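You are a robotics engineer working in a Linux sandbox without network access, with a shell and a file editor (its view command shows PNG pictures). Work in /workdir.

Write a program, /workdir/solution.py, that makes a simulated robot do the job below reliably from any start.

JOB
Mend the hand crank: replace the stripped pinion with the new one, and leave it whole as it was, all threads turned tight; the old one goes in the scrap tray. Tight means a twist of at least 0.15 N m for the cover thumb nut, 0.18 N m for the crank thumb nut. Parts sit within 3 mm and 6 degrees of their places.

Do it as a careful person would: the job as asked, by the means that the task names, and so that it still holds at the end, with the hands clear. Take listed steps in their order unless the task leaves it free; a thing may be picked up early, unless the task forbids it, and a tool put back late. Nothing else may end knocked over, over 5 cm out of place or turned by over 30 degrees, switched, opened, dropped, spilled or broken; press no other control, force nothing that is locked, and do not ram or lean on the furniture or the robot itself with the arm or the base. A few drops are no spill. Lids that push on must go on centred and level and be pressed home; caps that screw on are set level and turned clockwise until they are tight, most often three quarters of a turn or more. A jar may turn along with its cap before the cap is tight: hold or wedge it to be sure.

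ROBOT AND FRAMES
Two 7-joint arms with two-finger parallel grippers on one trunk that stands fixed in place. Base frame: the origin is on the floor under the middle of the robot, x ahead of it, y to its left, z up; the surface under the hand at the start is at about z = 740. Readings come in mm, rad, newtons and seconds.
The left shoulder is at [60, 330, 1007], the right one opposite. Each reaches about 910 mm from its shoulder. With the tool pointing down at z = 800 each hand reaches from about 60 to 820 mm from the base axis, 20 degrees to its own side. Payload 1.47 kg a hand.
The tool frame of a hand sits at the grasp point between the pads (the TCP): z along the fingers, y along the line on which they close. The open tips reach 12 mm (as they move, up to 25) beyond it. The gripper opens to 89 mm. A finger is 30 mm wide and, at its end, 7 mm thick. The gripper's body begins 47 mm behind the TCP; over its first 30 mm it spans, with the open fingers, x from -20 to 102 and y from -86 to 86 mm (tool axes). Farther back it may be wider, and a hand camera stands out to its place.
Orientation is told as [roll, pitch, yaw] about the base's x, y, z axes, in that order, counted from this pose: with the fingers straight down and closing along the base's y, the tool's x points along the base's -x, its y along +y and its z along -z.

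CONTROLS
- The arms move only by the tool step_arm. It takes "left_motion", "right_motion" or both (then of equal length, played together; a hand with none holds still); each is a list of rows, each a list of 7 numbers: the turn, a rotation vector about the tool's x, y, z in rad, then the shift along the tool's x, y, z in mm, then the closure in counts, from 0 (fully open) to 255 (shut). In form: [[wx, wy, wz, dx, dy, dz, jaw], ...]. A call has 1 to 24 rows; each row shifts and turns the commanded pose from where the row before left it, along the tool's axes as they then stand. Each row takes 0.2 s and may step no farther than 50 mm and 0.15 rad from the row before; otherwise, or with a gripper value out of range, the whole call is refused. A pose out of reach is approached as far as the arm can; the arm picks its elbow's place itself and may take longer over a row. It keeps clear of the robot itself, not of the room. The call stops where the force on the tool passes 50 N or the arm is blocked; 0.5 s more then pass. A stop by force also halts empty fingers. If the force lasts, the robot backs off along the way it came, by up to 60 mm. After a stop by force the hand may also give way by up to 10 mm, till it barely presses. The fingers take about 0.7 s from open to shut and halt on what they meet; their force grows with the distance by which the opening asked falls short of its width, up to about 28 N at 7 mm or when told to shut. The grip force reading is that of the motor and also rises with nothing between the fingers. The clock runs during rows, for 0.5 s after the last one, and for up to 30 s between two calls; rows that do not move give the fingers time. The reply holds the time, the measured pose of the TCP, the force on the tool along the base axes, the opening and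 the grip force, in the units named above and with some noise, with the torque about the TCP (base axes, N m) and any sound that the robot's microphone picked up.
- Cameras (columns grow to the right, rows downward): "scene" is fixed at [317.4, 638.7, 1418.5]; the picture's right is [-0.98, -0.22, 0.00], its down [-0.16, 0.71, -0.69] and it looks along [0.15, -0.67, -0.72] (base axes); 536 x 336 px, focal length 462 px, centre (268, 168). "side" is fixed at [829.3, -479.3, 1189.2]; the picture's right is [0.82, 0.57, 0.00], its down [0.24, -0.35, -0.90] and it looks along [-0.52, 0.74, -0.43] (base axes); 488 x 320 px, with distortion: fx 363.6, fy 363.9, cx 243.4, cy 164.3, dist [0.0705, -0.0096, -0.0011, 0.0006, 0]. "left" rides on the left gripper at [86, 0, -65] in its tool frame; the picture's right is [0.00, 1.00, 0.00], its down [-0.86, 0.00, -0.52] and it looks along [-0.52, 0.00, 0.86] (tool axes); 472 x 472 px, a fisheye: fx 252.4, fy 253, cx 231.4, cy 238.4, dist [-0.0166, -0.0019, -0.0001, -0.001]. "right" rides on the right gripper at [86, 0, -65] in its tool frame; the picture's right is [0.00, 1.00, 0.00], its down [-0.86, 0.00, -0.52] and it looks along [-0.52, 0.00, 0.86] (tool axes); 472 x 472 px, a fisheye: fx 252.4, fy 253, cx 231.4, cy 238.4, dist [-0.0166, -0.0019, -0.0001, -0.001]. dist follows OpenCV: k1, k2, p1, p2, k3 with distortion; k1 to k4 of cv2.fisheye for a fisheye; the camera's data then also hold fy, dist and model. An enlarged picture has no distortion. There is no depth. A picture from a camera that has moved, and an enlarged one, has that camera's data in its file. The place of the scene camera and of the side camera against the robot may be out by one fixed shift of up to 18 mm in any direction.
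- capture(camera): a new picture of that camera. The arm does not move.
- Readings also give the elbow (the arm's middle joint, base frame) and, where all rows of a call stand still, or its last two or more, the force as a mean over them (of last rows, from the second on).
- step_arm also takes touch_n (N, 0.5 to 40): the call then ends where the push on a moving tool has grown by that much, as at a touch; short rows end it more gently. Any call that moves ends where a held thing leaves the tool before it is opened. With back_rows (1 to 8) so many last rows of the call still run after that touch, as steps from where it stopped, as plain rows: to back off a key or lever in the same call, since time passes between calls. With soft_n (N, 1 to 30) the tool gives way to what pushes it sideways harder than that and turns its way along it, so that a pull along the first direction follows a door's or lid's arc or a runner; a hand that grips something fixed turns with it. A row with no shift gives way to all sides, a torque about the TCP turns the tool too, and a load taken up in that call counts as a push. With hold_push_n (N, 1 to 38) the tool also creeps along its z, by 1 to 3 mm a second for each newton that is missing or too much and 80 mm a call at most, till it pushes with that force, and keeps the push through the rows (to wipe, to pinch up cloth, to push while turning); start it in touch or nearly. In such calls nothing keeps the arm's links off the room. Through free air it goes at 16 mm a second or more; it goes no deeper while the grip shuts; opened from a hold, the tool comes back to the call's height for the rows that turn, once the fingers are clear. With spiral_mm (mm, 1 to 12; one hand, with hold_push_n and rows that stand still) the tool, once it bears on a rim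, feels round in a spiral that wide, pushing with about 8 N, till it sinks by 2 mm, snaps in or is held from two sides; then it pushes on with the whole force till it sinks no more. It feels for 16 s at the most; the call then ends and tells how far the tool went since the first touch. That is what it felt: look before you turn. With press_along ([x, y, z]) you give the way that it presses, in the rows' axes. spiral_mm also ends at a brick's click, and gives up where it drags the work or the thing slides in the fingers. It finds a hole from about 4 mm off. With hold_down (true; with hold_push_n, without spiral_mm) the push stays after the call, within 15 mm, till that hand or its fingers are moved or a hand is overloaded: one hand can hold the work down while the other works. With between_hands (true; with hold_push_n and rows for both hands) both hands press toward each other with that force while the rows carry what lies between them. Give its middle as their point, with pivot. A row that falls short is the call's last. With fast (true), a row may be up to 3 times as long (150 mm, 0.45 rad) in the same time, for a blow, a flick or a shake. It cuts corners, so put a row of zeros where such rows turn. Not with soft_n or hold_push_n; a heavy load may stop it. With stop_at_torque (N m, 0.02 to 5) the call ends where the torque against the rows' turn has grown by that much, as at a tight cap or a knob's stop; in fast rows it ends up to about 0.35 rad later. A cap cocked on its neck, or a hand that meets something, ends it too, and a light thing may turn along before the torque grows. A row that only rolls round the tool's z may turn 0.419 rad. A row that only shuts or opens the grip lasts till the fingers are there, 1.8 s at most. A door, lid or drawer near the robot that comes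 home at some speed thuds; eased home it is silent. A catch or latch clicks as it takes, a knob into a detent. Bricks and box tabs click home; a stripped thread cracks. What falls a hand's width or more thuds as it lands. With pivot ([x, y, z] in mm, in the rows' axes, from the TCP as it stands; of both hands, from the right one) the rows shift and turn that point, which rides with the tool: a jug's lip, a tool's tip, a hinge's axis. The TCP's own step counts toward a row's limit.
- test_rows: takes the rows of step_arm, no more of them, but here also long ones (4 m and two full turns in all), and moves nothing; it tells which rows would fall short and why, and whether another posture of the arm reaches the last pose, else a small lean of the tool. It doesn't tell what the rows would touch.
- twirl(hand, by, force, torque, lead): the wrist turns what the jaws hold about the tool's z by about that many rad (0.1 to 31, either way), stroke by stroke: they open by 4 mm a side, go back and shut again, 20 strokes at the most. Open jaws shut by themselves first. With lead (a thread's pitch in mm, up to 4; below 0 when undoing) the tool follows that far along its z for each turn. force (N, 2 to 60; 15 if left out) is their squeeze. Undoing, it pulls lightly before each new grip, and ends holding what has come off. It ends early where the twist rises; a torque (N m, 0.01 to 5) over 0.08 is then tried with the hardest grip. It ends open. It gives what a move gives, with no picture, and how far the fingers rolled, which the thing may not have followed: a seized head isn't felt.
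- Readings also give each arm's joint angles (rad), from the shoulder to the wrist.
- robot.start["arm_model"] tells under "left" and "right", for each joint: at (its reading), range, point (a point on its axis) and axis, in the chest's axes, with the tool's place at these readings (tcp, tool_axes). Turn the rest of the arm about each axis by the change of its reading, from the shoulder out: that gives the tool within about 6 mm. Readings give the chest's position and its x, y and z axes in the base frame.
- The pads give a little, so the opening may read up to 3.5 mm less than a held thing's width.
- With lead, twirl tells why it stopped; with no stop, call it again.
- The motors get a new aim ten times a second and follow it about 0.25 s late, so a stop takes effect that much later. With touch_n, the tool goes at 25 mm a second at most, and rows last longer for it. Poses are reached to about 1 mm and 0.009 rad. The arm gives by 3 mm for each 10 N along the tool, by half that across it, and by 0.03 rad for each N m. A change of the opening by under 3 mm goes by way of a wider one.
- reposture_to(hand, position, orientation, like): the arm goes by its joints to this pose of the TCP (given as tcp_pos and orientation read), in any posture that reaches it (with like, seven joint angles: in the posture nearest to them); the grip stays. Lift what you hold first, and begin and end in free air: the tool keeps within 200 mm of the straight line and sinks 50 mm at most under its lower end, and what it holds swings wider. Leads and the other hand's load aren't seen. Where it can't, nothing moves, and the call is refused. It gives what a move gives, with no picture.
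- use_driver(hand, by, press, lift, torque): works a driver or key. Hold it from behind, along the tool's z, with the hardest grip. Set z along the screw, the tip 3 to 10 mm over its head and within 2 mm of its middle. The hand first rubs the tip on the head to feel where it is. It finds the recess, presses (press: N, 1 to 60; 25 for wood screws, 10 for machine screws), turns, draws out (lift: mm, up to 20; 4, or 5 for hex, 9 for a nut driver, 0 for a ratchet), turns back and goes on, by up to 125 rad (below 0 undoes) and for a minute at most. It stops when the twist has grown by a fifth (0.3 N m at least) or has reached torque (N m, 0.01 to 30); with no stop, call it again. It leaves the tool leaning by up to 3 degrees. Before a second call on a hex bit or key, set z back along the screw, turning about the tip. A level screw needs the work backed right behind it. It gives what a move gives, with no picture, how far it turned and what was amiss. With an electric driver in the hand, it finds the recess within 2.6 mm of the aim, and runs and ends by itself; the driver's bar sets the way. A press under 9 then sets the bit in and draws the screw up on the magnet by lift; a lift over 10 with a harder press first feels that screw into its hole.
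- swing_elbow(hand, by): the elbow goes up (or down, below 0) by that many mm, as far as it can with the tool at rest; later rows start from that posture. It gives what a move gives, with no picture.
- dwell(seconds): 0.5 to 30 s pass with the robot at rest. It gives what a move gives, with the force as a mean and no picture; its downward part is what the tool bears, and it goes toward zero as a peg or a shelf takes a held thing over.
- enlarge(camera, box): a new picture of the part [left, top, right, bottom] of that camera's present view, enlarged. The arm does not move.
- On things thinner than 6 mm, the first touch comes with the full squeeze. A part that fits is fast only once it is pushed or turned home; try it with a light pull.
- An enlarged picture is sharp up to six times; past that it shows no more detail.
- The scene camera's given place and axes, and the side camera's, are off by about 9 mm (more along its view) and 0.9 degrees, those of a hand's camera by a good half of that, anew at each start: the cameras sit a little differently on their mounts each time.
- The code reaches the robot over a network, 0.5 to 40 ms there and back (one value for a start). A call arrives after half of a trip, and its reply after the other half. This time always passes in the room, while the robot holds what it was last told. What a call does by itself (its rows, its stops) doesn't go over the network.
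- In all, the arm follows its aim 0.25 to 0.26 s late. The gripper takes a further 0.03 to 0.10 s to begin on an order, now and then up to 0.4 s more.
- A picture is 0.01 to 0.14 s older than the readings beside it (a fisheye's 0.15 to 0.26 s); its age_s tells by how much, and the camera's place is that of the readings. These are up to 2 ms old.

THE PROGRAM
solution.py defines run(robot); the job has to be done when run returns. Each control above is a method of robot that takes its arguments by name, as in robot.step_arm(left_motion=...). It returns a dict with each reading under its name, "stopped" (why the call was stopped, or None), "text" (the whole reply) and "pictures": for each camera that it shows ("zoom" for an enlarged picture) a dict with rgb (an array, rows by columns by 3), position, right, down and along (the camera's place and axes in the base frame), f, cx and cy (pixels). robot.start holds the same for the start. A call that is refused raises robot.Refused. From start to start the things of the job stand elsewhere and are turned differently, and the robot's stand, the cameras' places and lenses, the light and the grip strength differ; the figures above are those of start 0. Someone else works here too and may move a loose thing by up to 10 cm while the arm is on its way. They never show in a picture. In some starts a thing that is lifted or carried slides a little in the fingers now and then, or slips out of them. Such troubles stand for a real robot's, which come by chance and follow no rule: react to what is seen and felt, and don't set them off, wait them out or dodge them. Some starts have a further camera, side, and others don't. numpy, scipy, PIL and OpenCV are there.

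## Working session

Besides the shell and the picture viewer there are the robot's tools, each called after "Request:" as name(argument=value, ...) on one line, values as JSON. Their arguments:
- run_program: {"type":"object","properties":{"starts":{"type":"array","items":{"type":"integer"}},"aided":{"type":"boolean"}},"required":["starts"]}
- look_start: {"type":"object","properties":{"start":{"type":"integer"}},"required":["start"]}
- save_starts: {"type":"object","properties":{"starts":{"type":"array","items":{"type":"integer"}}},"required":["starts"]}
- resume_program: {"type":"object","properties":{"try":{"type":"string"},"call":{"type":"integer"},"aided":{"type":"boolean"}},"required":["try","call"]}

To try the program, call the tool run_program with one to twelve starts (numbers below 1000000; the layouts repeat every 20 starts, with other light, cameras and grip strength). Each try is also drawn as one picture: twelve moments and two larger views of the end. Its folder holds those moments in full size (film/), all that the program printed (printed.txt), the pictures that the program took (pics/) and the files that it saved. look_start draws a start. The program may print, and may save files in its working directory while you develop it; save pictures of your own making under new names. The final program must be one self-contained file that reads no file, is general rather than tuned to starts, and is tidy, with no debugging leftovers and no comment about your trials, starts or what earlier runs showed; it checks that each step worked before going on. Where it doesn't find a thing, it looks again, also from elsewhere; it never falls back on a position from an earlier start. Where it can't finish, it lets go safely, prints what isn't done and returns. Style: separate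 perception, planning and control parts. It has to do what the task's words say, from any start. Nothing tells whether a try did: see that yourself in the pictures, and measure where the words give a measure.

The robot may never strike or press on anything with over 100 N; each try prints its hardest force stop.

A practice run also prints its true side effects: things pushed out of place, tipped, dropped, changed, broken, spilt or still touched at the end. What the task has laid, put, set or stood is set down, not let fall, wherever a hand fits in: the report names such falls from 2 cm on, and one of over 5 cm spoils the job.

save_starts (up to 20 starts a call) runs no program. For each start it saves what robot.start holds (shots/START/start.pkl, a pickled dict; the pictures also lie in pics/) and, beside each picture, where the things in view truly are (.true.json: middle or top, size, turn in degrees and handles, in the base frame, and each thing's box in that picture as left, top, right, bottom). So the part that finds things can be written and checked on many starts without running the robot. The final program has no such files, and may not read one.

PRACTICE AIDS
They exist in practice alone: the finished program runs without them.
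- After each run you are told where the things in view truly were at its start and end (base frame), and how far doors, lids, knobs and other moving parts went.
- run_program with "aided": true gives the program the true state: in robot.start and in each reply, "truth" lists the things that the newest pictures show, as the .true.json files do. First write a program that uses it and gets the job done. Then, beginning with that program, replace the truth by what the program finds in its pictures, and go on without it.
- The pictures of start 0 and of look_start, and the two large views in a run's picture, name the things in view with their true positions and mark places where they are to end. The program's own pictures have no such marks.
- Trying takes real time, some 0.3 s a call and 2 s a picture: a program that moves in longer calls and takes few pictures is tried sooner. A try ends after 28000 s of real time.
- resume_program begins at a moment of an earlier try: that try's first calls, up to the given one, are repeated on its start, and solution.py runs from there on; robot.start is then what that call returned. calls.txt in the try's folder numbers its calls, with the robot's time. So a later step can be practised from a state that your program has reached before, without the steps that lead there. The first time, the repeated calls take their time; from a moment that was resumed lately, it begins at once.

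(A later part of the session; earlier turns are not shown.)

```bash
cd /workdir && cat src/p3b_tumbled.py src/p4_plan.py
```

```text
def evidence(view, colour, corner, levels, width, cell):
    """For each cell of a box, how well a view shows an edge in each of eight directions, and no mat, there."""
    half, layers = width // 2, []
    for level in range(levels):
        grid = level_grid(corner + np.array([half, half, level]) * cell, half, cell)
        edges = edge_field(view, grid)
        layers.append([*(-(edges * np.exp(-2j * k * np.pi / 8)).real for k in range(8)),
                       -1.0 * is_mat(*view.plan(grid), colour)])
    return (100 * np.swapaxes(layers, 0, 1)).astype(np.int16)


def leans(shape):
    """Ways in which a part can lean, each with the turns about the vertical that look different."""
    for tilt in np.radians(np.arange(0, 181, 18)):
        around = int(20 * np.sin(tilt)) + 1
        for spin in [0.0] if shape.small else np.arange(around) * 2 * np.pi / around:
            count = around if shape.small else 40
            yield Rotation.from_euler("zy", [spin, tilt]).as_matrix(), np.arange(count) * 2 * np.pi / count


def search_tumbled(views, colour, shape, place, reach, rise):
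    """Rough poses, the likeliest first, of a part within reach of a place on the mat and up to some rise over it."""
    solid, cell = shape.solid, 2.0 if shape.small else 3.0
    margin, span, levels = int(solid.extent / cell) + 2, int(reach / cell), int(rise / cell) + 2
    corner = place - np.array([span + margin, span + margin, 1]) * cell
    volumes = [evidence(view, colour, corner, levels + 2 * margin, 2 * (span + margin) + 1, cell) for view in views]
    sights = np.array([view.camera[:3, 3] - place - [0, 0, rise / 2] for view in views])
    inner = np.argwhere(solid.core) + solid.low + 0.5
    inner = inner[np.linspace(0, len(inner) - 1, 32).astype(int)]
    sources, found = np.arange(128) % len(views), []
    for axes, yaws in leans(shape):
        lean = frame(-axes @ solid.middle, axes)
        lean = raised(lean, -apply(lean, solid.skin)[:, 2].min())
        edges = solid.contour(apply(np.linalg.inv(lean), [0, 0, 300]))
        picks = np.linspace(0, len(edges.points) - 1, 96).astype(int)
        points, tangents = np.vstack([edges.points[picks], inner]), edges.tangents[picks]
        for yaw in yaws:
            pose = upright([0, 0, 0], yaw) @ lean
            cells = np.maximum(np.round(apply(pose, points) / cell).astype(int) + [margin, margin, 0], 0)
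            along, sight = tangents @ pose[:3, :3].T, sights[sources[:96]]
            along -= along[:, 2:] / sight[:, 2:] * sight
            kinds = np.r_[np.round(np.arctan2(along[:, 1], along[:, 0]) * 8 / np.pi).astype(int) % 8, [8] * 32]
            score = np.zeros((levels, 2 * span + 1, 2 * span + 1), np.int16)
            for source, kind, (x, y, z) in zip(sources, kinds, cells):
                score += volumes[source][kind, z:z + levels, y:y + 2 * span + 1, x:x + 2 * span + 1]
            for _ in range(3):
                z, y, x = np.unravel_index(score.argmax(), score.shape)
                found.append((score[z, y, x], frame(corner + np.array([x + margin, y + margin, z]) * cell) @ pose))
                score[:, max(y - 3, 0):y + 4, max(x - 3, 0):x + 4] = -20000
    return [pose for _, pose in sorted(found, key=itemgetter(0), reverse=True)]


def distinct(shape, poses):
    """Those of the poses that are unlike all before them."""
    marks = shape.solid.middle + ([[0, 0, 0], [0, 0, 14]] if shape.small else 30 * np.eye(3))
    kept = np.empty((0, *marks.shape))
    for pose in poses:
        if np.all(np.linalg.norm(kept - apply(pose, marks), axis=-1).max(axis=-1) > (6 if shape.small else 11)):
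            kept = np.vstack([kept, [apply(pose, marks)]])
            yield pose


def fit_tumbled(views, solid, pose):
    """Fit a solid's pose to some views. Gives it and the share of the solid's contour that they confirm."""
    for reach in (4.0, 3.0, 2.0, 1.2):
        found = [(view, match_edges(view, solid.contour(apply(np.linalg.inv(pose), view.camera[:3, 3])), pose, reach))
                 for view in views]
        found = [(view, matches) for view, matches in found if matches]
        if len(found) < 2:
            return pose, 0.0
        pose = adjust(found, pose, range(6), frame(apply(pose, solid.middle)), reach)
    return pose, float(np.mean([matches.share(view, pose, 0.7) for view, matches in found]))


def find_tumbled(views, colour, shape, place, reach, rise, others):
    """The pose of a part that lies anyhow, on the mat or on other solids, and how far the views bear it out."""
    def overlap(pose):
        skin = apply(pose, shape.solid.skin)
        return sum(solid.contains(apply(np.linalg.inv(at), skin)).mean() for solid, at in others)

    def merit(pose, share):
        sunk = max(place[2] - apply(pose, shape.solid.skin)[:, 2].min() - 2, 0)
        return pose, share - 0.05 * sunk - 2 * overlap(pose)

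    guesses = (pose for pose in distinct(shape, search_tumbled(views, colour, shape, place, reach, rise))
               if overlap(pose) < 0.2)
    fits = (merit(*fit_tumbled(views, shape.solid, guess)) for guess in islice(guesses, 30))
    return max(fits, key=itemgetter(1), default=(None, 0.0))


# ================================================================ planning

SHOULDERS = {"left": np.array([60.0, 330.0, 1007.0]), "right": np.array([60.0, -330.0, 1007.0])}
SHOULDER = SHOULDERS["left"]
CAMERA = np.array([86.0, 0.0, 64.0])
WRIST = np.array([0.0, 0.0, 240.0])
WRIST_RANGE = 2.6
PITCH_RANGE = (-1.0, 0.6)
PAD_POINTS = [np.array([x, 0.0, z]) for z in (-19, -22, -25) for x in (0, 4, -4, 8, -8)]


def azimuth(position, side="left"):
    return np.arctan2(*(position[:2] - SHOULDERS[side][:2])[::-1])


def within_reach(pose):
    """Whether the arm can hold the hand at this pose and a little above it, with room for the wrist to turn."""
    wrist = apply(pose, WRIST) + [0, 0, 40]
    bearing = azimuth(wrist)
    return (distance(wrist, SHOULDER) > 200 and np.linalg.norm(wrist - SHOULDER) < 705
            and pose[:3, 2] @ heading(bearing) < 0.6 and abs(wrap(yaw_of(pose) - bearing)) <= WRIST_RANGE + 0.15)


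def looking_at(point, yaw, height, ahead=0.0, pitch=0.0):
    """The hand's pose that has the camera at some height over a point, or so far beyond it."""
    return pitched(point + [0, 0, height] + ahead * heading(yaw), yaw, pitch) @ frame(-CAMERA)


def viewpoint(point, yaw, height, ahead=0.0):
    """A pose in reach, turned as little as may be from that yaw, for looking down on a point."""
    for pitch, back in ((0, 0), (0, 50), (-0.4, 50), (-0.8, 120)):
        for turn in (0, 0.4, -0.4, 0.8, -0.8, 1.4, -1.4, 2.2, -2.2, np.pi):
            pose = looking_at(point, yaw + turn, height, ahead - back, pitch)
            if within_reach(pose):
                return pose
    raise Failure("the arm can't get to where it is needed")


def hand_boxes(opening):
    """Boxes round the hand, in its frame, each as its lowest and its highest corner."""
    tip, half = -tip_reach(opening), opening / 2
    boxes = [[[-20, -half - 42, tip + 48], [20, half + 42, 65]], [[-20, -35, 47], [102, 35, 100]],
             [[-55, -86, 65], [55, 86, 260]]]
    for outer, z in ((half + 8, tip), (half + 16, tip + 16)):
        boxes += [[[-15, half, z], [15, outer, 40]], [[-15, -outer, z], [15, -half, 40]]]
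    return np.array(boxes, float)


def filling(boxes, spacing=15.0):
    """Points that fill some boxes, corners included."""
    return np.vstack([list(product(*(np.linspace(a, b, int((b - a) / spacing) + 2) for a, b in corners.T)))
                      for corners in boxes])


def clearance(pose, boxes, obstacles):
    """How far the hand's boxes are from the nearest obstacle; gaps along the fingers, better known, count more."""
    local = apply(np.linalg.inv(pose), obstacles)
    local = local[np.abs(local[:, :2]).max(axis=1) < 140]
    gaps = np.maximum(np.maximum(boxes[:, :1] - local, local - boxes[:, 1:]), 0)
    return np.linalg.norm(gaps * [1, 1, 4], axis=-1).min(initial=40.0)


def sweep(start, goal, turn, count):
    """Poses along the straight way between two poses, which turns by so much about the vertical."""
    lean = Rotation.from_matrix(upright([0, 0, 0], -turn)[:3, :3] @ goal[:3, :3] @ start[:3, :3].T).as_rotvec()
    return [upright(start[:3, 3] + share * (goal[:3, 3] - start[:3, 3]), share * turn)
            @ twist(np.r_[0, 0, 0, share * lean]) @ frame([0, 0, 0], start[:3, :3])
            for share in np.linspace(0, 1, count + 1)]


def backed_off(pose, by):
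    """The pose moved as nearly upward as it can be while the fingers stay in their planes."""
    way = np.array([0, 0, 1]) - pose[2, 1] * pose[:3, 1]
    return frame(by * way / np.linalg.norm(way)) @ pose


def righting(lean):
    """The hand's pitch that stands a part upright which leans so in it, or else lays it on its side."""
    pitch = np.clip(-lean, *PITCH_RANGE)
    return pitch if abs(lean + pitch) < 0.5 else np.clip(np.sign(lean) * np.pi / 2 - lean, *PITCH_RANGE)


def standing(shape, hold, place, yaw, pitch=0.0):
    """The hand's pose that has a held part righted, then tipped by a further pitch, and resting on a place."""
    up = hold[:3, :3] @ shape.stance[2, :3]
    pose = pitched([0, 0, 0], yaw, righting(np.arctan2(up[0], up[2])) + pitch)
    foot = at_height(apply(pose @ hold, shape.solid.middle), apply(pose @ hold, shape.solid.skin)[:, 2].min())
    return frame(place - foot) @ pose


def holds_well(shape, hold):
    """Whether a held part sits in the fingers about as it was taken."""
    slide = apply(hold, shape.grip[:3, 3] * [not shape.small, 1, 1])
    return abs(slide[0]) < 9 and abs(slide[2]) < 4.5 and tilt_of(hold) < 0.25


def sits(part, body, pose):
    """Whether a part at that pose is on its seat."""
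    off = np.linalg.inv(body @ part.seat) @ pose
    return np.linalg.norm(off[:3, 3]) < 2.2 and (part.shape.small or abs(yaw_of(off)) < 0.08)


class Relief:
    """The heights of some obstacles, spread sideways by a margin, over a level ground."""
    CELL, MARGIN, HEADROOM = 4.0, 16.0, 14.0

    def __init__(self, obstacles, ground):
        self.low = obstacles[:, :2].min(axis=0) - 2 * self.MARGIN
        size = (obstacles[:, :2].max(axis=0) + 2 * self.MARGIN - self.low) / self.CELL
        self.heights = np.full(size.astype(int), ground, np.float32)
        np.maximum.at(self.heights, self._cells(obstacles), obstacles[:, 2])
        span = int(2 * self.MARGIN / self.CELL) + 1
        self.heights = cv2.dilate(self.heights, cv2.getStructuringElement(cv2.MORPH_ELLIPSE, (span, span)))

    def _cells(self, points):
        cells = np.clip((points[:, :2] - self.low) / self.CELL, 0, np.array(self.heights.shape) - 1)
        return tuple(cells.astype(int).T)

    def over(self, pose, bulk):
        """The pose, raised as far as is needed for these points of it to be over everything."""
        points = apply(pose, bulk)
        return raised(pose, max((self.heights[self._cells(points)] - points[:, 2]).max() + self.HEADROOM, 0))

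    def route(self, way, bulk, climb):
        """The poses of a way, raised to pass over everything, with no more than some climb between two."""
        heights = maximum_filter1d([self.over(pose, bulk)[2, 3] for pose in way], 3)
        steps = np.arange(len(way))
        heights = (heights - climb * np.abs(steps - steps[:, None])).max(axis=1)
        return [raised(pose, height - pose[2, 3]) for pose, height in zip(way, heights)]


class Bench:
    """What is known of the mat and the things on it, and where the hand has room."""

    def __init__(self):
        self.floor = 752.0
        self.low, self.high = np.array([350.0, -260.0]), np.array([670.0, 540.0])
        self.colour = self.body = self.tray = None
        self.clutter = np.empty((0, 3))
        self.crank_nut = Part("crank thumb nut", CRANK_NUT, upright([0, 0, 76]))
        self.crank_arm = Part("crank arm", CRANK_ARM, upright([0, 0, 60]))
        self.cover_nuts = [Part("cover thumb nut", COVER_NUT, raised(stud, 47)) for stud in STUDS]
        self.cover = Part("gear cover", COVER, upright([0, 0, 24]))
        self.old_pinion = Part("stripped pinion", PINION, upright([48, 0, 26]))
        self.new_pinion = Part("new pinion", PINION, upright([48, 0, 26]), loose=upright([0, 0, 0]))
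        self.parts = [self.crank_nut, self.crank_arm, *self.cover_nuts, self.cover, self.old_pinion, self.new_pinion]

    def pose_of(self, part):
        return self.body @ part.seat if part.seated else part.loose

    def crank_edges(self):
        """The edges that the body and the parts on it show from above."""
        edges = PLATE_EDGES + AXLE_EDGES + STUD_EDGES
        if not self.crank_arm.seated:
            edges += HUB_EDGES
        if self.cover.seated:
            cover = COVER.edges.moved(self.cover.seat).where(lambda x, y, z: z < 50)
            for nut in self.cover_nuts:
                if nut.seated:
                    cover = cover.where(lambda x, y, z: np.hypot(x - nut.seat[0, 3], y - nut.seat[1, 3]) > 16)
            edges += cover
        else:
            edges += GEARBOX_EDGES
            if not (self.old_pinion.seated or self.new_pinion.seated):
                edges += PIN_EDGES
        if self.crank_arm.seated:
            edges = edges.where(lambda x, y, z: (x > 0) | (abs(y) > 20) | (z > 70))
        for nut in (self.crank_nut, *self.cover_nuts):
            if nut.seated:
                edges += nut.shape.edges.moved(nut.seat).where(lambda x, y, z: z > nut.seat[2, 3] + 13.5)
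        return edges

    def solids(self, without=None):
        """The solid and the pose of everything on the mat but one part."""
        parts = [(part.shape.solid, self.pose_of(part)) for part in self.parts if not part.held and part is not without]
        return [(BODY, self.body), *parts] + [(TRAY, self.tray)] * (self.tray is not None)

    def things(self, without=None):
        return np.vstack([self.clutter] + [apply(pose, solid.skin) for solid, pose in self.solids(without)])

    def obstacles(self, without=None):
        """The things on the mat, and whatever may lean beyond its far edge or stand at its ends."""
        y, height = np.meshgrid(np.arange(self.low[1], self.high[1], 20.0), np.arange(0.0, 260.0, 12.0))
        leaflet = np.column_stack([(self.high[0] + 14 + 0.45 * height).ravel(), y.ravel(), height.ravel()])
        ends = list(product(np.arange(self.low[0], self.high[0] + 60, 10.0), (self.low[1] - 5, self.high[1] + 5),
                            np.arange(15.0, 106.0, 15.0)))
        around = np.vstack([leaflet, ends]) + [0, 0, self.floor]
        return around if self.body is None else np.vstack([around, self.things(without)])

    def grasp(self, part, yaw):
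        """The hand's pose for working with a part that has room for the fingers and is near that yaw, if any."""
        shape, pose = part.shape, self.pose_of(part)
        turns = [0.0] if part.seated and shape.period else np.arange(0, 6.28, shape.period or np.pi / 36)
        options = (levelled(pose) @ upright([0, 0, 0], turn) @ shape.grip for turn in turns)
        boxes, obstacles = hand_boxes(shape.width + 11), self.obstacles(without=part)
        rooms = [(clearance(option, boxes, obstacles), option) for option in options if within_reach(option)]
        scored = [(min(room, 15) - 3 * abs(wrap(yaw_of(option) - yaw)), option) for room, option in rooms
                  if part.seated or room > 3]
        return max(scored, key=itemgetter(0))[1] if scored else None

    def rescues(self, part):
        """Hand poses, with the width and the opening, that take a part however it lies; those that right it first."""
        shape, corners, options = part.shape, filling(hand_boxes(30), np.inf), []
        for (grip, width), angle in product(shape.grips, np.radians(np.arange(-180, 180, 5))):
            turned = part.loose @ grip @ pitched([0, 0, 0], 0, angle)
            pitch, laid = np.arctan2(-turned[2, 0], turned[2, 2]), righting(-angle)
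            if abs(turned[2, 1]) > 0.45 or not PITCH_RANGE[0] <= pitch <= PITCH_RANGE[1]:
                continue
            cost = (10 * abs(laid - angle) + abs(pitch) + abs(laid) + 8 * abs(turned[2, 1])
                    + 0.03 * np.linalg.norm(grip[:3, 3] - shape.grip[:3, 3]))
            for pad in PAD_POINTS:
                pose = turned @ frame(-pad)
                if apply(pose, corners)[:, 2].min() > self.floor + 0.5 and within_reach(pose):
                    fall = -apply(standing(shape, np.linalg.inv(pose) @ part.loose, 0.0, 0.0), corners)[:, 2].min()
                    options.append((cost + 0.1 * np.linalg.norm(pad - PAD_POINTS[0]) + 0.2 * max(fall, 0), pose, width))
        obstacles = self.obstacles()
        for room, spread in ((4.0, 12), (2.5, 9), (1.0, 7)):
            for _, pose, width in sorted(options, key=itemgetter(0)):
                opening = min(width + spread, OPENINGS[-1])
                if all(clearance(backed_off(pose, by), hand_boxes(opening), obstacles) > room for by in (0, 14, 30)):
                    yield pose, width, opening

    def placing(self, part, hold, yaw):
        """The hand's pose, as near to that yaw as the part allows, that has the held part on its seat."""
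        seat, wanted = self.body @ part.seat, yaw + yaw_of(hold)
        if part.shape.period:
            wanted -= wrap(wanted - yaw_of(seat), part.shape.period)
        return upright(seat[:3, 3], wanted) @ np.linalg.inv(hold)

    def parking(self, shape, hold, width, start):
        """The nearest place on the bare mat, and the hand's yaw, for a held part, well clear of everything else."""
        cell, obstacles, boxes = 4.0, self.obstacles(), hand_boxes(width + 16)
        free = np.ones(((self.high - self.low) / cell).astype(int) + 1, np.uint8)

        def cells(points):
            return tuple(np.clip((points[..., :2] - self.low) / cell, 0, np.array(free.shape) - 1).astype(int).T)

        free[cells(self.things())] = 0
        border = np.pad(np.ones(np.array(free.shape) - 2, np.uint8), 1)
        room = cell * np.minimum(cv2.distanceTransform(free, cv2.DIST_L2, 5), 2 * cv2.distanceTransform(border, 1, 3))
        places = np.array(list(product(*map(np.arange, self.low, self.high, (16.0, 16.0)), [self.floor])))
        places = np.array([place for place in places if 300 < distance(place, SHOULDER) < 600])
        options = []
        for turn in np.arange(-4, 5) * np.pi / 4:
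            hand = standing(shape, hold, 0.0, yaw_of(start) + turn)
            gaps = room[cells(places[:, None] + apply(hand @ hold, shape.solid.rims.points[::4]))].min(axis=0)
            wanted = 40 if tilt_of(hand @ hold) < 0.2 else 80
            costs = np.hypot(*(places - start[:3, 3])[:, :2].T) + 60 * abs(turn) + 12 * np.maximum(wanted - gaps, 0)
            options += [(cost, place, frame(place) @ hand) for cost, place in zip(costs[gaps > 14], places[gaps > 14])]
        for _, place, hand in sorted(options, key=itemgetter(0)):
            worked = hand if shape.small else levelled(hand @ hold) @ shape.grip
            if within_reach(hand) and within_reach(worked) and clearance(hand, boxes, obstacles) > 18:
                return place, yaw_of(hand)
        raise Failure("the mat has no free place")

    def scrapping(self, shape, hold, yaw):
        """A place in the tray for a held part, and the hand's yaw and pitch there."""
        boxes, obstacles = hand_boxes(shape.width + 9), self.obstacles()
        scored = []
        for x, turn, pitch in product((0, 18, -18), np.arange(12) * np.pi / 6, (0.0, -0.2, -0.4, -0.6)):
            option = apply(self.tray, [x, 0, TRAY_FLOOR]), yaw_of(self.tray) + turn, pitch
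            hand = standing(shape, hold, *option)
            if within_reach(hand):
                room = clearance(hand, boxes, obstacles[obstacles[:, 2] > self.floor + TRAY_FLOOR + 2])
                scored.append((min(room, 12) + 20 * pitch - 0.1 * abs(x) - abs(wrap(option[1] - yaw)), option))
        if not scored:
            raise Failure("the scrap tray is out of reach")
        return max(scored, key=itemgetter(0))[1]

    def in_tray(self, point):
        return bool(np.all(np.abs(apply(np.linalg.inv(self.tray), point)) < TRAY_SIZE * [0.5, 0.5, 1]))

    def free_turn(self, part):
        """The longest span of yaws through which the hand can turn on a nut."""
        position = apply(self.body @ part.seat, part.shape.grip[:3, 3])
        yaws = azimuth(position) + np.linspace(-WRIST_RANGE, WRIST_RANGE, 27)
        boxes, obstacles = hand_boxes(part.shape.width + 8), self.obstacles(without=part)
        room = np.array([clearance(upright(position, yaw), boxes, obstacles) for yaw in yaws])
        free = np.flatnonzero(room >= min(6.0, np.median(room)))
        span = max(np.split(free, np.flatnonzero(np.diff(free) > 1) + 1), key=len)
        return yaws[span[0]], yaws[span[-1]]
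```

```bash
cd /workdir && cat src/p5_hand.py hooks.py
```

```text
# ================================================================ control

class Lost(Failure):
    """A part is not where it should be."""


class Hand:
    """An arm and its gripper. The hand's frame has x toward the camera and z up the arm."""
    TO_TOOL = np.array([1, -1, -1, 1, -1, -1])

    def __init__(self, robot, side):
        self.robot, self.side = robot, side
        self.sense = 1 if side == "left" else -1
        self.reply = robot.start
        self.jaw = 0.0
        self.load_width = None
        self.still = True
        self.sync()

    def read(self, name):
        return self.reply[f"{self.side}_{name}"]

    @property
    def pose(self):
        axes = Rotation.from_euler("xyz", self.read("orientation")).as_matrix()
        return frame(self.read("tcp_pos"), axes * [-1, -1, 1])

    @property
    def opening(self):
        return self.read("grip_width")

    def sync(self):
        """Take the measured pose for the commanded one."""
        self.aim, self.doubt = self.pose, np.ones(2)

    def call(self, name, **arguments):
        self.reply = getattr(self.robot, name)(**arguments)
        self.still = name == "dwell"
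        if self.load_width and self.opening < self.load_width - 8:
            self.load_width = None
            self.sync()
            raise Lost("a part slipped out of the fingers")
        return self.reply["stopped"]

    def settle(self):
        if not self.still:
            self.call("dwell", seconds=0.5)

    def play(self, poses, **options):
        """Follow some poses from the first, which is the commanded one. Gives why it stopped, if it did."""
        steps = [np.linalg.inv(a) @ b for a, b in zip(poses, poses[1:])]
        motions = [np.r_[Rotation.from_matrix(step[:3, :3]).as_rotvec(), step[:3, 3]] for step in steps]
        rows = [[*(motion * self.TO_TOOL).round(7).tolist(), self.jaw] for motion in motions]
        self.aim = poses[-1]
        for first in range(0, len(rows), 24):
            if self.call("step_arm", **{f"{self.side}_motion": rows[first:first + 24]}, **options):
                return self.reply["stopped"]
        return None

    def turn_to(self, goal):
        """The turn about the vertical to a pose that keeps the wrist within its range."""
        swing = wrap(azimuth(apply(goal, WRIST), self.side) - azimuth(apply(self.aim, WRIST), self.side))
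        wrist = self.sense * self.read("joint angles")[6]
        return wrap(wrist + yaw_of(goal) - yaw_of(self.aim) - swing) - wrist + swing

    def way_to(self, goal, step):
        turn = self.turn_to(goal)
        angle = abs(turn) + np.arccos(np.clip(goal[:3, 2] @ self.aim[:3, 2], -1, 1))
        length = np.linalg.norm(goal[:3, 3] - self.aim[:3, 3])
        return sweep(self.aim, goal, turn, int(max(length / step, angle / 0.14)) + 1)

    def follow(self, way):
        """Go along some poses through free air. Tells whether it got to the last."""
        if self.play([self.aim, *way[1:]]):
            self.sync()
            return False
        return self._track(np.linalg.norm(way[-1][:3, 3] - way[0][:3, 3]), 1.5)

    def move(self, goal):
        return np.allclose(goal, self.aim, atol=[0.02, 0.02, 0.02, 2]) or self.follow(self.way_to(goal, 40.0))

    def feel(self, goal, force=4.0, step=4.0):
        """Go slowly to a pose, but only as far as a touch. Tells whether it got there."""
        length = np.linalg.norm(goal[:3, 3] - self.aim[:3, 3])
        if not self.play(self.way_to(goal, step), touch_n=force):
            return self._track(length, 0.15)
        if distance(self.pose[:3, 3], goal[:3, 3]) < 2:
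            self.aim = raised(goal, self.pose[2, 3] - goal[2, 3])
        else:
            self.sync()
        return False

    def _track(self, length, noise):
        """Improve the estimate of the commanded pose by a reading, which scatters round it."""
        shift = self.pose[:3, 3] - self.aim[:3, 3]
        lean = Rotation.from_matrix(self.pose[:3, :3] @ self.aim[:3, :3].T).as_rotvec()
        if np.linalg.norm(shift) > 8 or np.linalg.norm(lean) > 0.04:
            self.sync()
            return False
        self.doubt += [0.02 + (0.003 * length) ** 2, 0.03]
        gain = self.doubt / (self.doubt + [noise, 1.0])
        self.doubt *= 1 - gain
        self.aim = frame(self.aim[:3, 3] + gain[0] * shift,
                         Rotation.from_rotvec(gain[1] * lean).as_matrix() @ self.aim[:3, :3])
        return True

    def set_opening(self, opening):
        self.load_width = None
        if closure(opening) != self.jaw:
            self.jaw = closure(opening)
            self.play([self.aim, self.aim])

    def grip(self, width):
        """Shut the fingers. Tells whether they hold something of that width."""
        self.set_opening(0)
        if abs(self.opening - width) < 3:
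            self.load_width = self.opening
        return self.load_width is not None

    def roll(self, angle, lead=0.0, axis=None, step=0.415, **options):
        """Turn anticlockwise about an upright axis, by default the hand's, following a thread of that lead."""
        count = int(abs(angle) / step) + 1
        pivot = self.aim if axis is None else frame(axis)
        turn = upright([0, 0, lead * angle / count / (2 * np.pi)], angle / count)
        poses = [pivot @ np.linalg.matrix_power(turn, k) @ np.linalg.inv(pivot) @ self.aim for k in range(count + 1)]
        stopped = self.play(poses, fast=bool(lead) and step > 0.15, **options)
        if stopped:
            self.sync()
        return stopped

    def reposture(self, goal):
        """Go to a pose in the posture with the elbow over the line from the shoulder to the hand."""
        bearing = float(azimuth(goal[:3, 3], self.side))
        wrist = float(wrap(yaw_of(goal) - bearing))
        angles = Rotation.from_matrix(goal[:3, :3] * [-1, -1, 1]).as_euler("xyz")
        with suppress(self.robot.Refused):
            self.call("reposture_to", hand=self.side, position=goal[:3, 3].tolist(), orientation=angles.tolist(),
                      like=[-self.sense * bearing, 0.3, 0.0, 1.7, 0.0, 1.3, self.sense * wrist])
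        self.sync()

    def raise_elbow(self):
        with suppress(self.robot.Refused):
            self.call("swing_elbow", hand=self.side, by=200)
        self.sync()


class Eye:
    """The camera on a hand."""

    def __init__(self, hand):
        self.robot, self.hand = hand.robot, hand
        self.lens = hand.robot.start["pictures"][hand.side]
        self.place = np.linalg.inv(hand.pose) @ camera_pose(self.lens)
        self.mount = np.eye(4)

    def shift(self, rise):
        """Take the camera to sit so much farther up the arm."""
        self.mount = np.linalg.inv(self.place) @ raised(self.place @ self.mount, rise)

    def wide(self):
        self.hand.settle()
        return self._view(self.robot.capture(camera=self.hand.side)["pictures"][self.hand.side])

    def close(self, points, margin):
        """An enlarged view of those points that are in sight, with a margin round them."""
        self.hand.settle()
        camera = self.hand.pose @ self.place @ self.mount
        size = np.array(np.shape(self.lens["rgb"])[1::-1])
        pixels = project(self.lens, camera, points)
        shown = np.linalg.norm(pixels - size / 2, axis=1) < 0.42 * size[0]
        shown &= ~behind_hand(self.hand.pose, self.hand.opening, camera[:3, 3], points)
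        if not shown.any():
            return self.wide()
        margin *= self.lens["f"] / np.linalg.norm(points[shown] - camera[:3, 3], axis=1).mean()
        low, high = pixels[shown].min(axis=0) - margin, pixels[shown].max(axis=0) + margin
        half = np.clip((high - low) / 2, 40, size / 2)
        middle = np.clip((low + high) / 2, half, size - half)
        corners = np.r_[middle - half, middle + half].round().astype(int).tolist()
        return self._view(self.robot.enlarge(camera=self.hand.side, box=corners)["pictures"]["zoom"])

    def _view(self, picture):
        return View(picture, self.mount, self.hand.pose, self.hand.opening)

# ---- development hooks
import pickle as _pk, time as _tm, os as _os, json as _js, traceback as _tb, sys as _sys
CFG=_js.load(open('/workdir/cfg.json'))
np.set_printoptions(precision=2,suppress=True,linewidth=200)
_S=dict(calls=0,t=0,depth=0,views=0,truth={},stack=[])
def log(*a):
    with open('log.txt','a') as f:f.write('%6.1f #%d '%(_S['t'],_S['calls'])+' '*_S['depth']+' '.join(str(x) for x in a)+'\n')
def P(p):
    if p is None:return 'None'
    e=np.degrees(Rotation.from_matrix(p[:3,:3]).as_euler('xyz'))
    return '(%.1f %.1f %.1f | %.1f %.1f %.1f)'%(*p[:3,3],*e)
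def _fmt(x):
    if isinstance(x,np.ndarray) and x.shape==(4,4):return P(x)
    if isinstance(x,Part):return x.name
    if isinstance(x,Shape):return [k for k,v in globals().items() if v is x][0]
    if isinstance(x,(float,np.floating)):return '%.2f'%x
    if isinstance(x,(tuple,list)):return '['+' '.join(_fmt(y) for y in x[:5])+']'
    if isinstance(x,View):return 'v%d'%x.id
    if isinstance(x,(Edges,Mover,Job,Hand,Bench,Chart,Solid)) or callable(x):return ''
    if isinstance(x,np.ndarray) and x.size>6:return ''
    return str(x)[:100]
class _Proxy:
    def __init__(s,r):s._r=r;s.start=r.start;s.Refused=r.Refused
    def __getattr__(s,name):
        f=getattr(s._r,name)
        def g(**k):
            _S['calls']+=1
            try:r=f(**k)
            except s.Refused as e:log('REFUSED',name,str(e)[:300]);raise
            _S['t']=r.get('time_s',_S['t'])
            for t in r.get('truth') or []:_S['truth'][t['name']]=t
            _S['last_truth']=r.get('truth') or _S.get('last_truth')
            if name not in('capture','enlarge','dwell','test_rows'):
                h=k.get('hand') or ('left' if 'left_motion' in k else 'right');m=k.get(h+'_motion')
                o=' '.join('%s=%s'%(a[:5],b) for a,b in k.items() if 'motion' not in a and a not in('hand','like','position','orientation') and b)
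                snd=[l for l in r['text'].split('\n') if (':' not in l[:24] or l.startswith(('sound','heard','micro'))) and 'joints allow' not in l and 'stopped' not in l]
                log('.',name if not m else 'r%d'%len(m),o,r[h+'_tcp_pos'],np.round(r[h+'_orientation'],2),'F',r[h+'_ft_force'],'T',r[h+'_wrist_torque'][2],'w',r[h+'_grip_width'],'j',np.round(np.array(r[h+'_joint angles'])[[0,1,2,6]],1),('STOP '+r['stopped']) if r['stopped'] else '',' '.join(snd)[:300])
            return r
        return g
def _trace(owner,name,before=True):
    f=owner[name] if isinstance(owner,dict) else getattr(owner,name)
    def g(*a,**k):
        args=' '.join(x for x in map(_fmt,a) if x)
        if before:log('>',name,args)
        _S['depth']+=1;_S['stack'].append(name+(':'+a[1].name if len(a)>1 and isinstance(a[1],Part) else ''))
        try:r=f(*a,**k)
        except Failure as e:
            if not hasattr(e,'told'):log('!!',name,type(e).__name__,e,'in','/'.join(x.split(':')[0] for x in _S['stack']));e.told=1
            raise
        finally:_S['depth']-=1;_S['stack'].pop()
        if r is not None and not(name=='refine' and _S['stack'] and _S['stack'][-1].startswith('fit_')):log('<',name,'' if before else args[:70],'=',_fmt(r))
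        return r
    if isinstance(owner,dict):owner[name]=g
    else:setattr(owner,name,g)
for _c in(Mover,Scout,Fitter):
  for _n,_f in list(vars(_c).items()):
    if callable(_f) and not _n.startswith('_') and _n not in('see','chart','retreat','travel','pass_over','rise','keep_posture','hideouts','sight'):_trace(_c,_n,_n not in('check_hold','grip_nut','turn_back','let_go','measure_seat'))
_ft0=find_tumbled
def find_tumbled(views,shape,place,reach,rise,others,*more):
    with open('tumbled.pkl','ab') as f:_pk.dump(dict(ids=[v.id for v in views],part=_S['stack'][-2].split(':')[1],place=place,reach=reach,rise=rise,others=[([k for k,v in globals().items() if v is s or getattr(v,'solid',0) is s and isinstance(v,Shape)][0],p) for s,p in others],truth=dict(_S['truth']),last=_S['last_truth']),f)
    return _ft0(views,shape,place,reach,rise,others,*more)
for _n in('refine','fit_gripped','fit_lying','calibrate','find_tumbled'):_trace(globals(),_n,False)
for _n in('parking','free_turn','scrapping'):_trace(Bench,_n,False)
_view0=Eye._view
def _view(s,pic):
    v=_view0(s,pic);_S['views']+=1;v.id=_S['views'];w=_S['job'].fitter;b=w.bench
    d=dict(pic);d['rgb']=cv2.imencode('.jpg',np.asarray(pic['rgb']),[1,97,cv2.IMWRITE_JPEG_SAMPLING_FACTOR,cv2.IMWRITE_JPEG_SAMPLING_FACTOR_444])[1]
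    with open('views.pkl','ab') as f:_pk.dump(dict(id=v.id,picture=d,mount=s.mount,hand=v.hand,opening=v.opening,stack=list(_S['stack']),step=_S.get('step'),body=b.body,tray=b.tray,floor=b.floor,hold=w.hold,part=w.part and w.part.name,loose=[p.loose for p in b.parts],held=[p.held for p in b.parts],truth=_S.get('last_truth'),colour=b.colour,low=b.low,high=b.high),f)
    return v
Eye._view=_view
def _state(job):
    b=job.bench;w=job.fitter
    return dict(bench={k:v for k,v in vars(b).items() if not isinstance(v,(Part,list))},parts=[{k:v for k,v in vars(p).items() if k!='shape'} for p in b.parts],
        hand={k:v for k,v in vars(w.hand).items() if k not in('robot','reply')},reply={k:v for k,v in w.hand.reply.items() if k!='pictures'},eye={k:v for k,v in vars(w.eye).items() if k not in('robot','hand')},calls=_S['calls'],views=_S['views'])
_steps0=Job.steps
def _steps(job):
    _S['job']=job;out=[]
    for i,(n,f) in enumerate(_steps0(job)):
        def g(i=i,n=n,f=f):
            _S['step']=i;log('=====',i,n,'cpu %.0f'%_tm.process_time());_pk.dump(_state(job),open('ck%d.pkl'%i,'wb'));f()
        out.append((n,g))
    if CFG.get('exp'):
        def e():
            _S['step']=99;exec(open('/workdir/'+CFG['exp']).read(),dict(globals(),job=job))
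        return out[_S.get('first',0):CFG.get('last',0)]+[('exp',e)]
    return out[_S.get('first',0):CFG.get('last',99)]
Job.steps=_steps
_init0=Job.__init__
def _init(job,robot):
    ck=None
    if 'left' not in robot.start.get('pictures',{}) or robot.start.get('time_s',1)>0:
        for d,i in CFG.get('resume',[]):
            c=_pk.load(open('/workdir/runs/%s/ck%d.pkl'%(d,i),'rb'))
            if _os.getcwd().endswith('_'+d.split('_')[1]):ck=c;_S['first']=i
        robot.start=dict(ck['reply'],pictures={'left':ck['eye']['lens']})
    _init0(job,robot)
    if ck:
        w=job.fitter;vars(job.bench).update(ck['bench']);_S['calls']=ck['calls'];_S['views']=ck['views']
        for p,d in zip(job.bench.parts,ck['parts']):vars(p).update(d)
        vars(w.hand).update(ck['hand']);vars(w.eye).update(ck['eye'])
Job.__init__=_init
if CFG.get('chaos'):
    _rng=np.random.default_rng(int(_os.getcwd().split('start')[-1])+CFG.get('seed',0)) if 'start' in _os.getcwd() else None
    _play0=Hand.play;_done=set()
    def _play(h,poses,**o):
        w=_S['job'].fitter if 'job' in _S else None
        key=w and w.part and (_S['step'])
        if key and h.load_width and key not in _done and not o.get('stop_at_torque') and len(poses)>2 and _rng.random()<CFG['chaos']*min(len(poses),10)/10:
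            _done.add(key);k=_rng.integers(1,len(poses));_play0(h,poses[:k+1],**o)
            log('CHAOS drop',w.part.name,P(h.pose@w.hold));h.set_opening(h.opening+14);h.sync()
            raise Lost('chaos')
        return _play0(h,poses,**o)
    Hand.play=_play
_run0=run
def run(robot):
    try:_run0(_Proxy(robot))
    except Exception:log('CRASH',_tb.format_exc());print(_tb.format_exc()[-600:])
    log('END cpu %.0f'%_tm.process_time())
```

```bash
cd /workdir && sed -n 1,330p src/p6_work.py
```

```text
class Mover:
    """Takes the hand and its load about over the bench."""
    HOME = upright(SHOULDER + [450, -140, 0])

    def __init__(self, hand, bench):
        self.hand, self.bench = hand, bench
        self.part = self.hold = None

    @property
    def yaw(self):
        return yaw_of(self.hand.aim)

    def pass_over(self, goal):
        """Go over everything to a pose, or to as little above it as is safe. Tells whether it got there."""
        hand, relief = self.hand, Relief(self.bench.obstacles(), self.bench.floor + 12)
        bulk = filling(hand_boxes(hand.opening))
        if self.part:
            bulk = np.vstack([bulk, apply(self.hold, self.part.shape.solid.skin)])
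        goal = relief.over(goal, bulk)
        way = relief.route(hand.way_to(goal, 25.0), bulk, 25.0)
        return hand.move(way[0]) and hand.follow(way) and hand.move(goal)

    def travel(self, goal):
        if not self.pass_over(goal) and not self.pass_over(goal):
            self.straighten()
            if not self.pass_over(goal):
                raise Failure("the arm can't get to where it is needed")

    def rise(self, height):
        """Go straight up till the hand is at least so high over the mat."""
        self.hand.move(raised(self.hand.aim, max(self.bench.floor + height - self.hand.aim[2, 3], 0)))

    def retreat(self, by=24.0):
        self.hand.feel(backed_off(self.hand.aim, by), force=10, step=8.0)

    def straighten(self):
        """Bring the arm back to its plain posture, high over the mat."""
        self.rise(150)
        self.hand.move(self.HOME)
        self.hand.raise_elbow()
        self.hand.reposture(self.HOME)

    def keep_posture(self):
        if abs(self.hand.read("joint angles")[2]) > 0.7:
            self.straighten()


class Scout(Mover):
    """Goes and looks, and keeps what is known of the bench up to date."""

    def __init__(self, hand, bench):
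        super().__init__(hand, bench)
        self.eye = Eye(hand)

    def see(self, points=None, margin=0.0):
        """A view, enlarged on some points if given, without what the hand's load hides."""
        view = self.eye.wide() if points is None else self.eye.close(points, margin)
        if self.part:
            view.block(apply(view.hand @ self.hold, self.part.shape.solid.skin))
        return view

    def survey(self):
        """Two views from high up that take in the whole mat."""
        bench, views = self.bench, []
        middle = (bench.low + bench.high) / 2
        for aside in sorted((-170, 170), key=lambda y: abs(middle[1] + y - self.hand.aim[1, 3])):
            self.travel(viewpoint(at_height(middle + [50, aside], bench.floor), 0.0, 320))
            views.append(self.see())
        return views

    def chart(self, views, height=6.0):
        bench = self.bench
        return Chart(views, at_height((bench.low + bench.high) / 2, bench.floor + height), 480, bench.colour)

    def find_crank(self, views):
        """Where the crank roughly stands, by its edges within the large patches on the mat."""
        bench = self.bench
        for blob in self.chart(views).things(bench.low + 6, bench.high - 6)[:3]:
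            if blob.area < 6000:
                break
            middle = at_height(blob.points.mean(axis=0), bench.floor)
            self.travel(viewpoint(middle, 0.0, 280))
            view = self.see(np.array([middle + [0, 0, 30]]), 115)
            pose, score = search(view, bench.crank_edges(), upright(middle), 60, np.radians(np.arange(0, 360, 4)), 2.0)
            if score > 0.3:
                bench.body = pose
                return
        raise Failure("the crank is not to be seen")

    def calibrate(self):
        """Find the camera's mounting error and the mat's height from views all round the crank."""
        bench, views, poses = self.bench, [], []
        edges, middle = bench.crank_edges(), apply(bench.body, [18, 0, 50])
        for turn, pitch, ahead in ((1.5, 0, 0), (0.7, 0.3, 70), (0, -0.45, 0), (-0.7, 0, 90), (-1.5, 0, 0)):
            self.travel(looking_at(middle, azimuth(middle) + turn, 175 - 55 * pitch, ahead, pitch))
            view = self.see(apply(bench.body, edges.points), 12)
            pose = max((search(view, edges, raised(bench.body, dz), 18, np.radians([-4, -2, 0, 2, 4]))
                        for dz in (-8, 0, 8)), key=itemgetter(1))[0]
            pose = refine(view, edges, pose, (X, Y, Z, YAW), reaches=(2.0, 1.2))[0]
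            pose, share = refine(view, edges, pose, range(6))
            if share > 0.45:
                views.append(view)
                poses.append(pose)
        if len(views) < 4:
            raise Failure("the crank is not to be made out")
        mount, pose, share = calibrate(views, poses, edges)
        if share < 0.5:
            raise Failure("the views of the crank don't agree")
        self.eye.mount, bench.body, bench.floor = mount, pose, pose[2, 3]

    def touch_off(self):
        """Touch the top of the crank thumb nut with the fingertips, to tie the camera's heights to theirs."""
        bench, hand = self.bench, self.hand
        top = apply(bench.pose_of(bench.crank_nut), [0, 0, CRANK_NUT.solid.top + tip_reach(0)])
        touch = upright(top, bench.free_turn(bench.crank_nut)[0])
        hand.set_opening(0)
        self.travel(touch)
        if hand.feel(raised(touch, 6)) and not hand.feel(raised(touch, -5), 3.0, 0.7):
            rise = hand.pose[2, 3] - top[2]
            self.eye.shift(rise)
            bench.body, bench.floor = raised(bench.body, rise), bench.floor + rise
        self.retreat()

    def measure_crank(self, yaw):
        """Look down on the crank to learn exactly where it stands."""
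        bench = self.bench
        for turn in (0, 0.8, -0.8):
            edges, middle = bench.crank_edges(), apply(bench.body, [22, 0, 16])
            self.travel(viewpoint(middle, yaw + turn, 190, 0 if self.part is bench.cover else 25))
            view = self.see(apply(bench.body, edges.points), 6)
            guess = search(view, edges, bench.body, 14, np.radians(np.arange(-9, 10, 1.5)))[0]
            pose, share = max((refine(view, edges, start, (X, Y, YAW)) for start in (bench.body, guess)),
                              key=itemgetter(1))
            if share > 0.5:
                bench.body = pose
                return
            self.find_crank(self.survey())
        raise Failure("the crank is not to be made out")

    def measure_seat(self):
        """See past the held part where its seat is. Tells whether the crank is still there."""
        bench, seat = self.bench, self.part.seat
        edges = bench.crank_edges().where(lambda x, y, z: np.hypot(x - seat[0, 3], y) < 35 + 50 * (seat[0, 3] < 9))
        view = self.see(apply(bench.body, edges.points), 3)
        pose, share = refine(view, edges, bench.body, (X, Y), reaches=(1.2, 0.8, 0.5))
        if share > 0.4:
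            bench.body = pose
        return share > 0.4

    def find_tray(self):
        """Look down on the scrap tray; search the mat for it if it is not where it was."""
        bench = self.bench
        middle = at_height(bench.tray[:3, 3], bench.floor + TRAY.top)
        self.travel(viewpoint(middle, azimuth(middle), 190))
        trays = Chart([self.see()], middle, 200, bench.colour).trays(bench.low, bench.high)
        trays = trays or self.chart(self.survey(), TRAY.top).trays(bench.low, bench.high)
        if not trays:
            raise Failure("the scrap tray is not to be found")
        bench.tray = raised(trays[0].pose, -TRAY.top)

    def find(self, part, yaw):
        """Look from above at a loose part that stands about where it was, to learn exactly where."""
        shape = part.shape
        self.travel(viewpoint(part.loose[:3, 3], yaw, 140 + shape.solid.radius, 25))
        pose, share = fit_lying(self.see(apply(part.loose, shape.edges.points), 15), shape, part.loose, 12, 0.2)
        if share < 0.55:
            raise Lost(f"the {part.name} is not where it was")
        part.loose = pose

    def sight(self, shape, guess):
        """The pose of a part that is between the fingers, if it is seen there."""
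        eye = apply(np.linalg.inv(guess) @ self.hand.pose, CAMERA)
        if eye[2] < 0.4 * np.linalg.norm(eye):
            return None
        pose, share = fit_gripped(self.eye.close(apply(guess, shape.edges.points), 7), shape, guess)
        return pose if share > 0.55 else None

    def check_hold(self):
        """See how the part now sits in the fingers. Tells whether it was seen."""
        self.hand.settle()
        pose = self.sight(self.part.shape, self.hand.pose @ self.hold)
        if pose is not None:
            self.hold = np.linalg.inv(self.hand.pose) @ pose
        return pose is not None

    def hideouts(self, part):
        """Places where a lost part may be, each with how far round and how high up: on the mat, then on things."""
        bench, extent = self.bench, part.shape.solid.extent
        others = cKDTree(bench.things(without=part)[:, :2])
        strays = [(at_height(blob.points.mean(axis=0), bench.floor), 14 + 0.3 * extent, 3.0)
                  for blob in self.chart(self.survey()).things(bench.low + 6, bench.high - 6)
                  if blob.area > 120 and np.mean(others.query(blob.points[:, :2])[0] > 14) > 0.4]
        things = [(at_height(apply(pose, solid.middle), bench.floor), solid.extent + 0.7 * extent, solid.top)
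                  for solid, pose in bench.solids(without=part) if solid is BODY or pose[2, 3] < bench.floor + 12]
        for places in (strays, things):
            yield from sorted(places, key=lambda place: distance(place[0], part.loose[:3, 3]) - place[1])[:4]

    def locate(self, part):
        """Search for a part, from several sides at each place, till it is seen how it lies."""
        best = None, 0.0
        for aside in (0.0, 0.6):
            for place, reach, rise in self.hideouts(part):
                views, middle = [], place + [0, 0, 8 + rise / 2]
                for turn, ahead in ((0, 0), (1.2, 90), (0, 110), (-1.2, 90)):
                    self.travel(viewpoint(middle, azimuth(place) + turn + aside, 200, ahead))
                    views.append(self.see(np.array([middle]), reach + part.shape.solid.extent))
                found = find_tumbled(views, part.shape, place, reach, rise, self.bench.solids(without=part))
                best = max(best, found, key=itemgetter(1))
                if best[1] > 0.62:
                    break
            if best[1] > 0.5:
                part.loose = best[0]
                return
        raise Failure(f"the {part.name} is not to be found")


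class Fitter(Scout):
    """Takes parts and puts them where they belong."""

    # ------------------------------------------------------------ taking

    def reach_for(self, part, yaw):
        """Bring the open fingers round a part, and see that it is between them. Gives its pose."""
        bench, hand, shape = self.bench, self.hand, part.shape
        for _ in range(4):
            grasp = bench.grasp(part, yaw)
            look = self.measure_crank if part.seated else partial(self.find, part)
            look(yaw if grasp is None else yaw_of(grasp))
            grasp = bench.grasp(part, yaw)
            if grasp is None:
                raise (Failure if part.seated else Lost)(f"the hand can't get at the {part.name}")
            hand.set_opening(shape.width + 11)
            self.travel(grasp)
            if hand.feel(raised(grasp, 8), step=8.0) and hand.feel(grasp):
                expected = bench.pose_of(part) @ shape.stance
                pose = self.sight(shape, expected)
                if pose is not None and np.linalg.norm(pose[:3, 3] - expected[:3, 3]) < 4:
                    return pose
            self.retreat()
        raise Failure(f"the fingers don't get round the {part.name}")

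    def lift(self, part, pose, rise, force):
        """Lift the gripped part if it comes freely, else go back. Tells whether it came."""
        hand, start = self.hand, self.hand.aim
        self.part, self.hold, part.held = part, np.linalg.inv(hand.pose) @ pose, True
        if hand.feel(raised(start, rise), force, force / 4):
            return True
        hand.feel(start, 20)
        self.part, self.hold, part.held = None, None, False
        return False

    def take(self, part, yaw):
        """Take up a part that stands loose or lies free on its seat."""
        hand, shape = self.hand, part.shape
        for _ in range(4):
            pose = self.reach_for(part, yaw)
            if hand.grip(shape.width) and self.lift(part, pose, shape.entry + 3 if part.seated else 8, 12):
                return
            hand.set_opening(shape.width + 11)
            self.retreat()
        raise Failure(f"the {part.name} can't be taken up")

    def grip_nut(self, part, expected):
        """See the nut on its thread between the open fingers, centre them and grip. Gives its pose."""
        seen = self.sight(part.shape, expected)
        pose = upright((expected if seen is None else seen)[:3, 3], self.yaw)
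        self.hand.feel(pose @ part.shape.grip)
        if not self.hand.grip(part.shape.width):
            part.loose = pose
            raise Lost(f"the {part.name} is not on its thread")
        return pose

    def turn_back(self, shape, yaw):
        """Open the fingers round a nut and roll the wrist to begin the next stroke."""
        hand = self.hand
        hand.set_opening(shape.width + 8)
        hand.roll(hand.turn_to(upright(hand.aim[:3, 3], yaw)))

    def unscrew(self, part):
        """Turn a nut off its thread and take it."""
        hand, shape = self.hand, part.shape
        low, high = self.bench.free_turn(part)
        pose = self.reach_for(part, low)
        seat = (self.bench.body @ part.seat)[2, 3]
        for _ in range(int(90 / (high - low))):
            pose = self.grip_nut(part, pose)
            turn = hand.turn_to(upright(hand.aim[:3, 3], high))
            hand.roll(turn, shape.lead)
            pose = upright(pose[:3, 3] + [0, 0, turn * shape.lead / (2 * np.pi)], self.yaw)
            if pose[2, 3] > seat + 3 and self.lift(part, pose, 8, 4):
                return
            self.turn_back(shape, low)
        raise Failure(f"the {part.name} doesn't come off")

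    # ------------------------------------------------------------ putting down

    def let_go(self, loose):
        """Open the fingers; the part stays at that pose, or on its seat."""
        self.hand.set_opening(self.hand.opening + 9)
        self.part.loose, self.part.held = loose, False
        self.part = self.hold = None

    def set_down(self, place, yaw, pitch=0.0):
        """Stand the held part on a place, and see it stand. Tells whether it met its footing there."""
        hand, part, shape = self.hand, self.part, self.part.shape
        self.travel(standing(shape, self.hold, place, yaw, pitch))
        known = self.check_hold()
        goal = standing(shape, self.hold, place, yaw, pitch)
        missed = hand.feel(raised(goal, 6), step=8.0) and hand.feel(raised(goal, -3 if known else -12), 3.0, 1.2)
        if known and (missed or hand.pose[2, 3] > goal[2, 3] + 4):
            self.retreat()
            return False
        left = hand.pose @ self.hold
        self.let_go(left)
        pose = self.sight(shape, upright(at_height(left[:3, 3], place[2]), yaw_of(left)) @ shape.stance)
        self.retreat()
        if pose is None or tilt_of(pose) > 0.2:
            raise Lost(f"the {part.name} is not seen to stand")
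        part.loose = upright(at_height(pose[:3, 3], place[2]), yaw_of(pose))
        return True

    def park(self):
        """Put the held part down on the mat."""
        bench, shape = self.bench, self.part.shape
        for _ in range(4):
            place, yaw = bench.parking(shape, self.hold, self.hand.opening, self.hand.aim)
            if self.set_down(place, yaw):
                return
```

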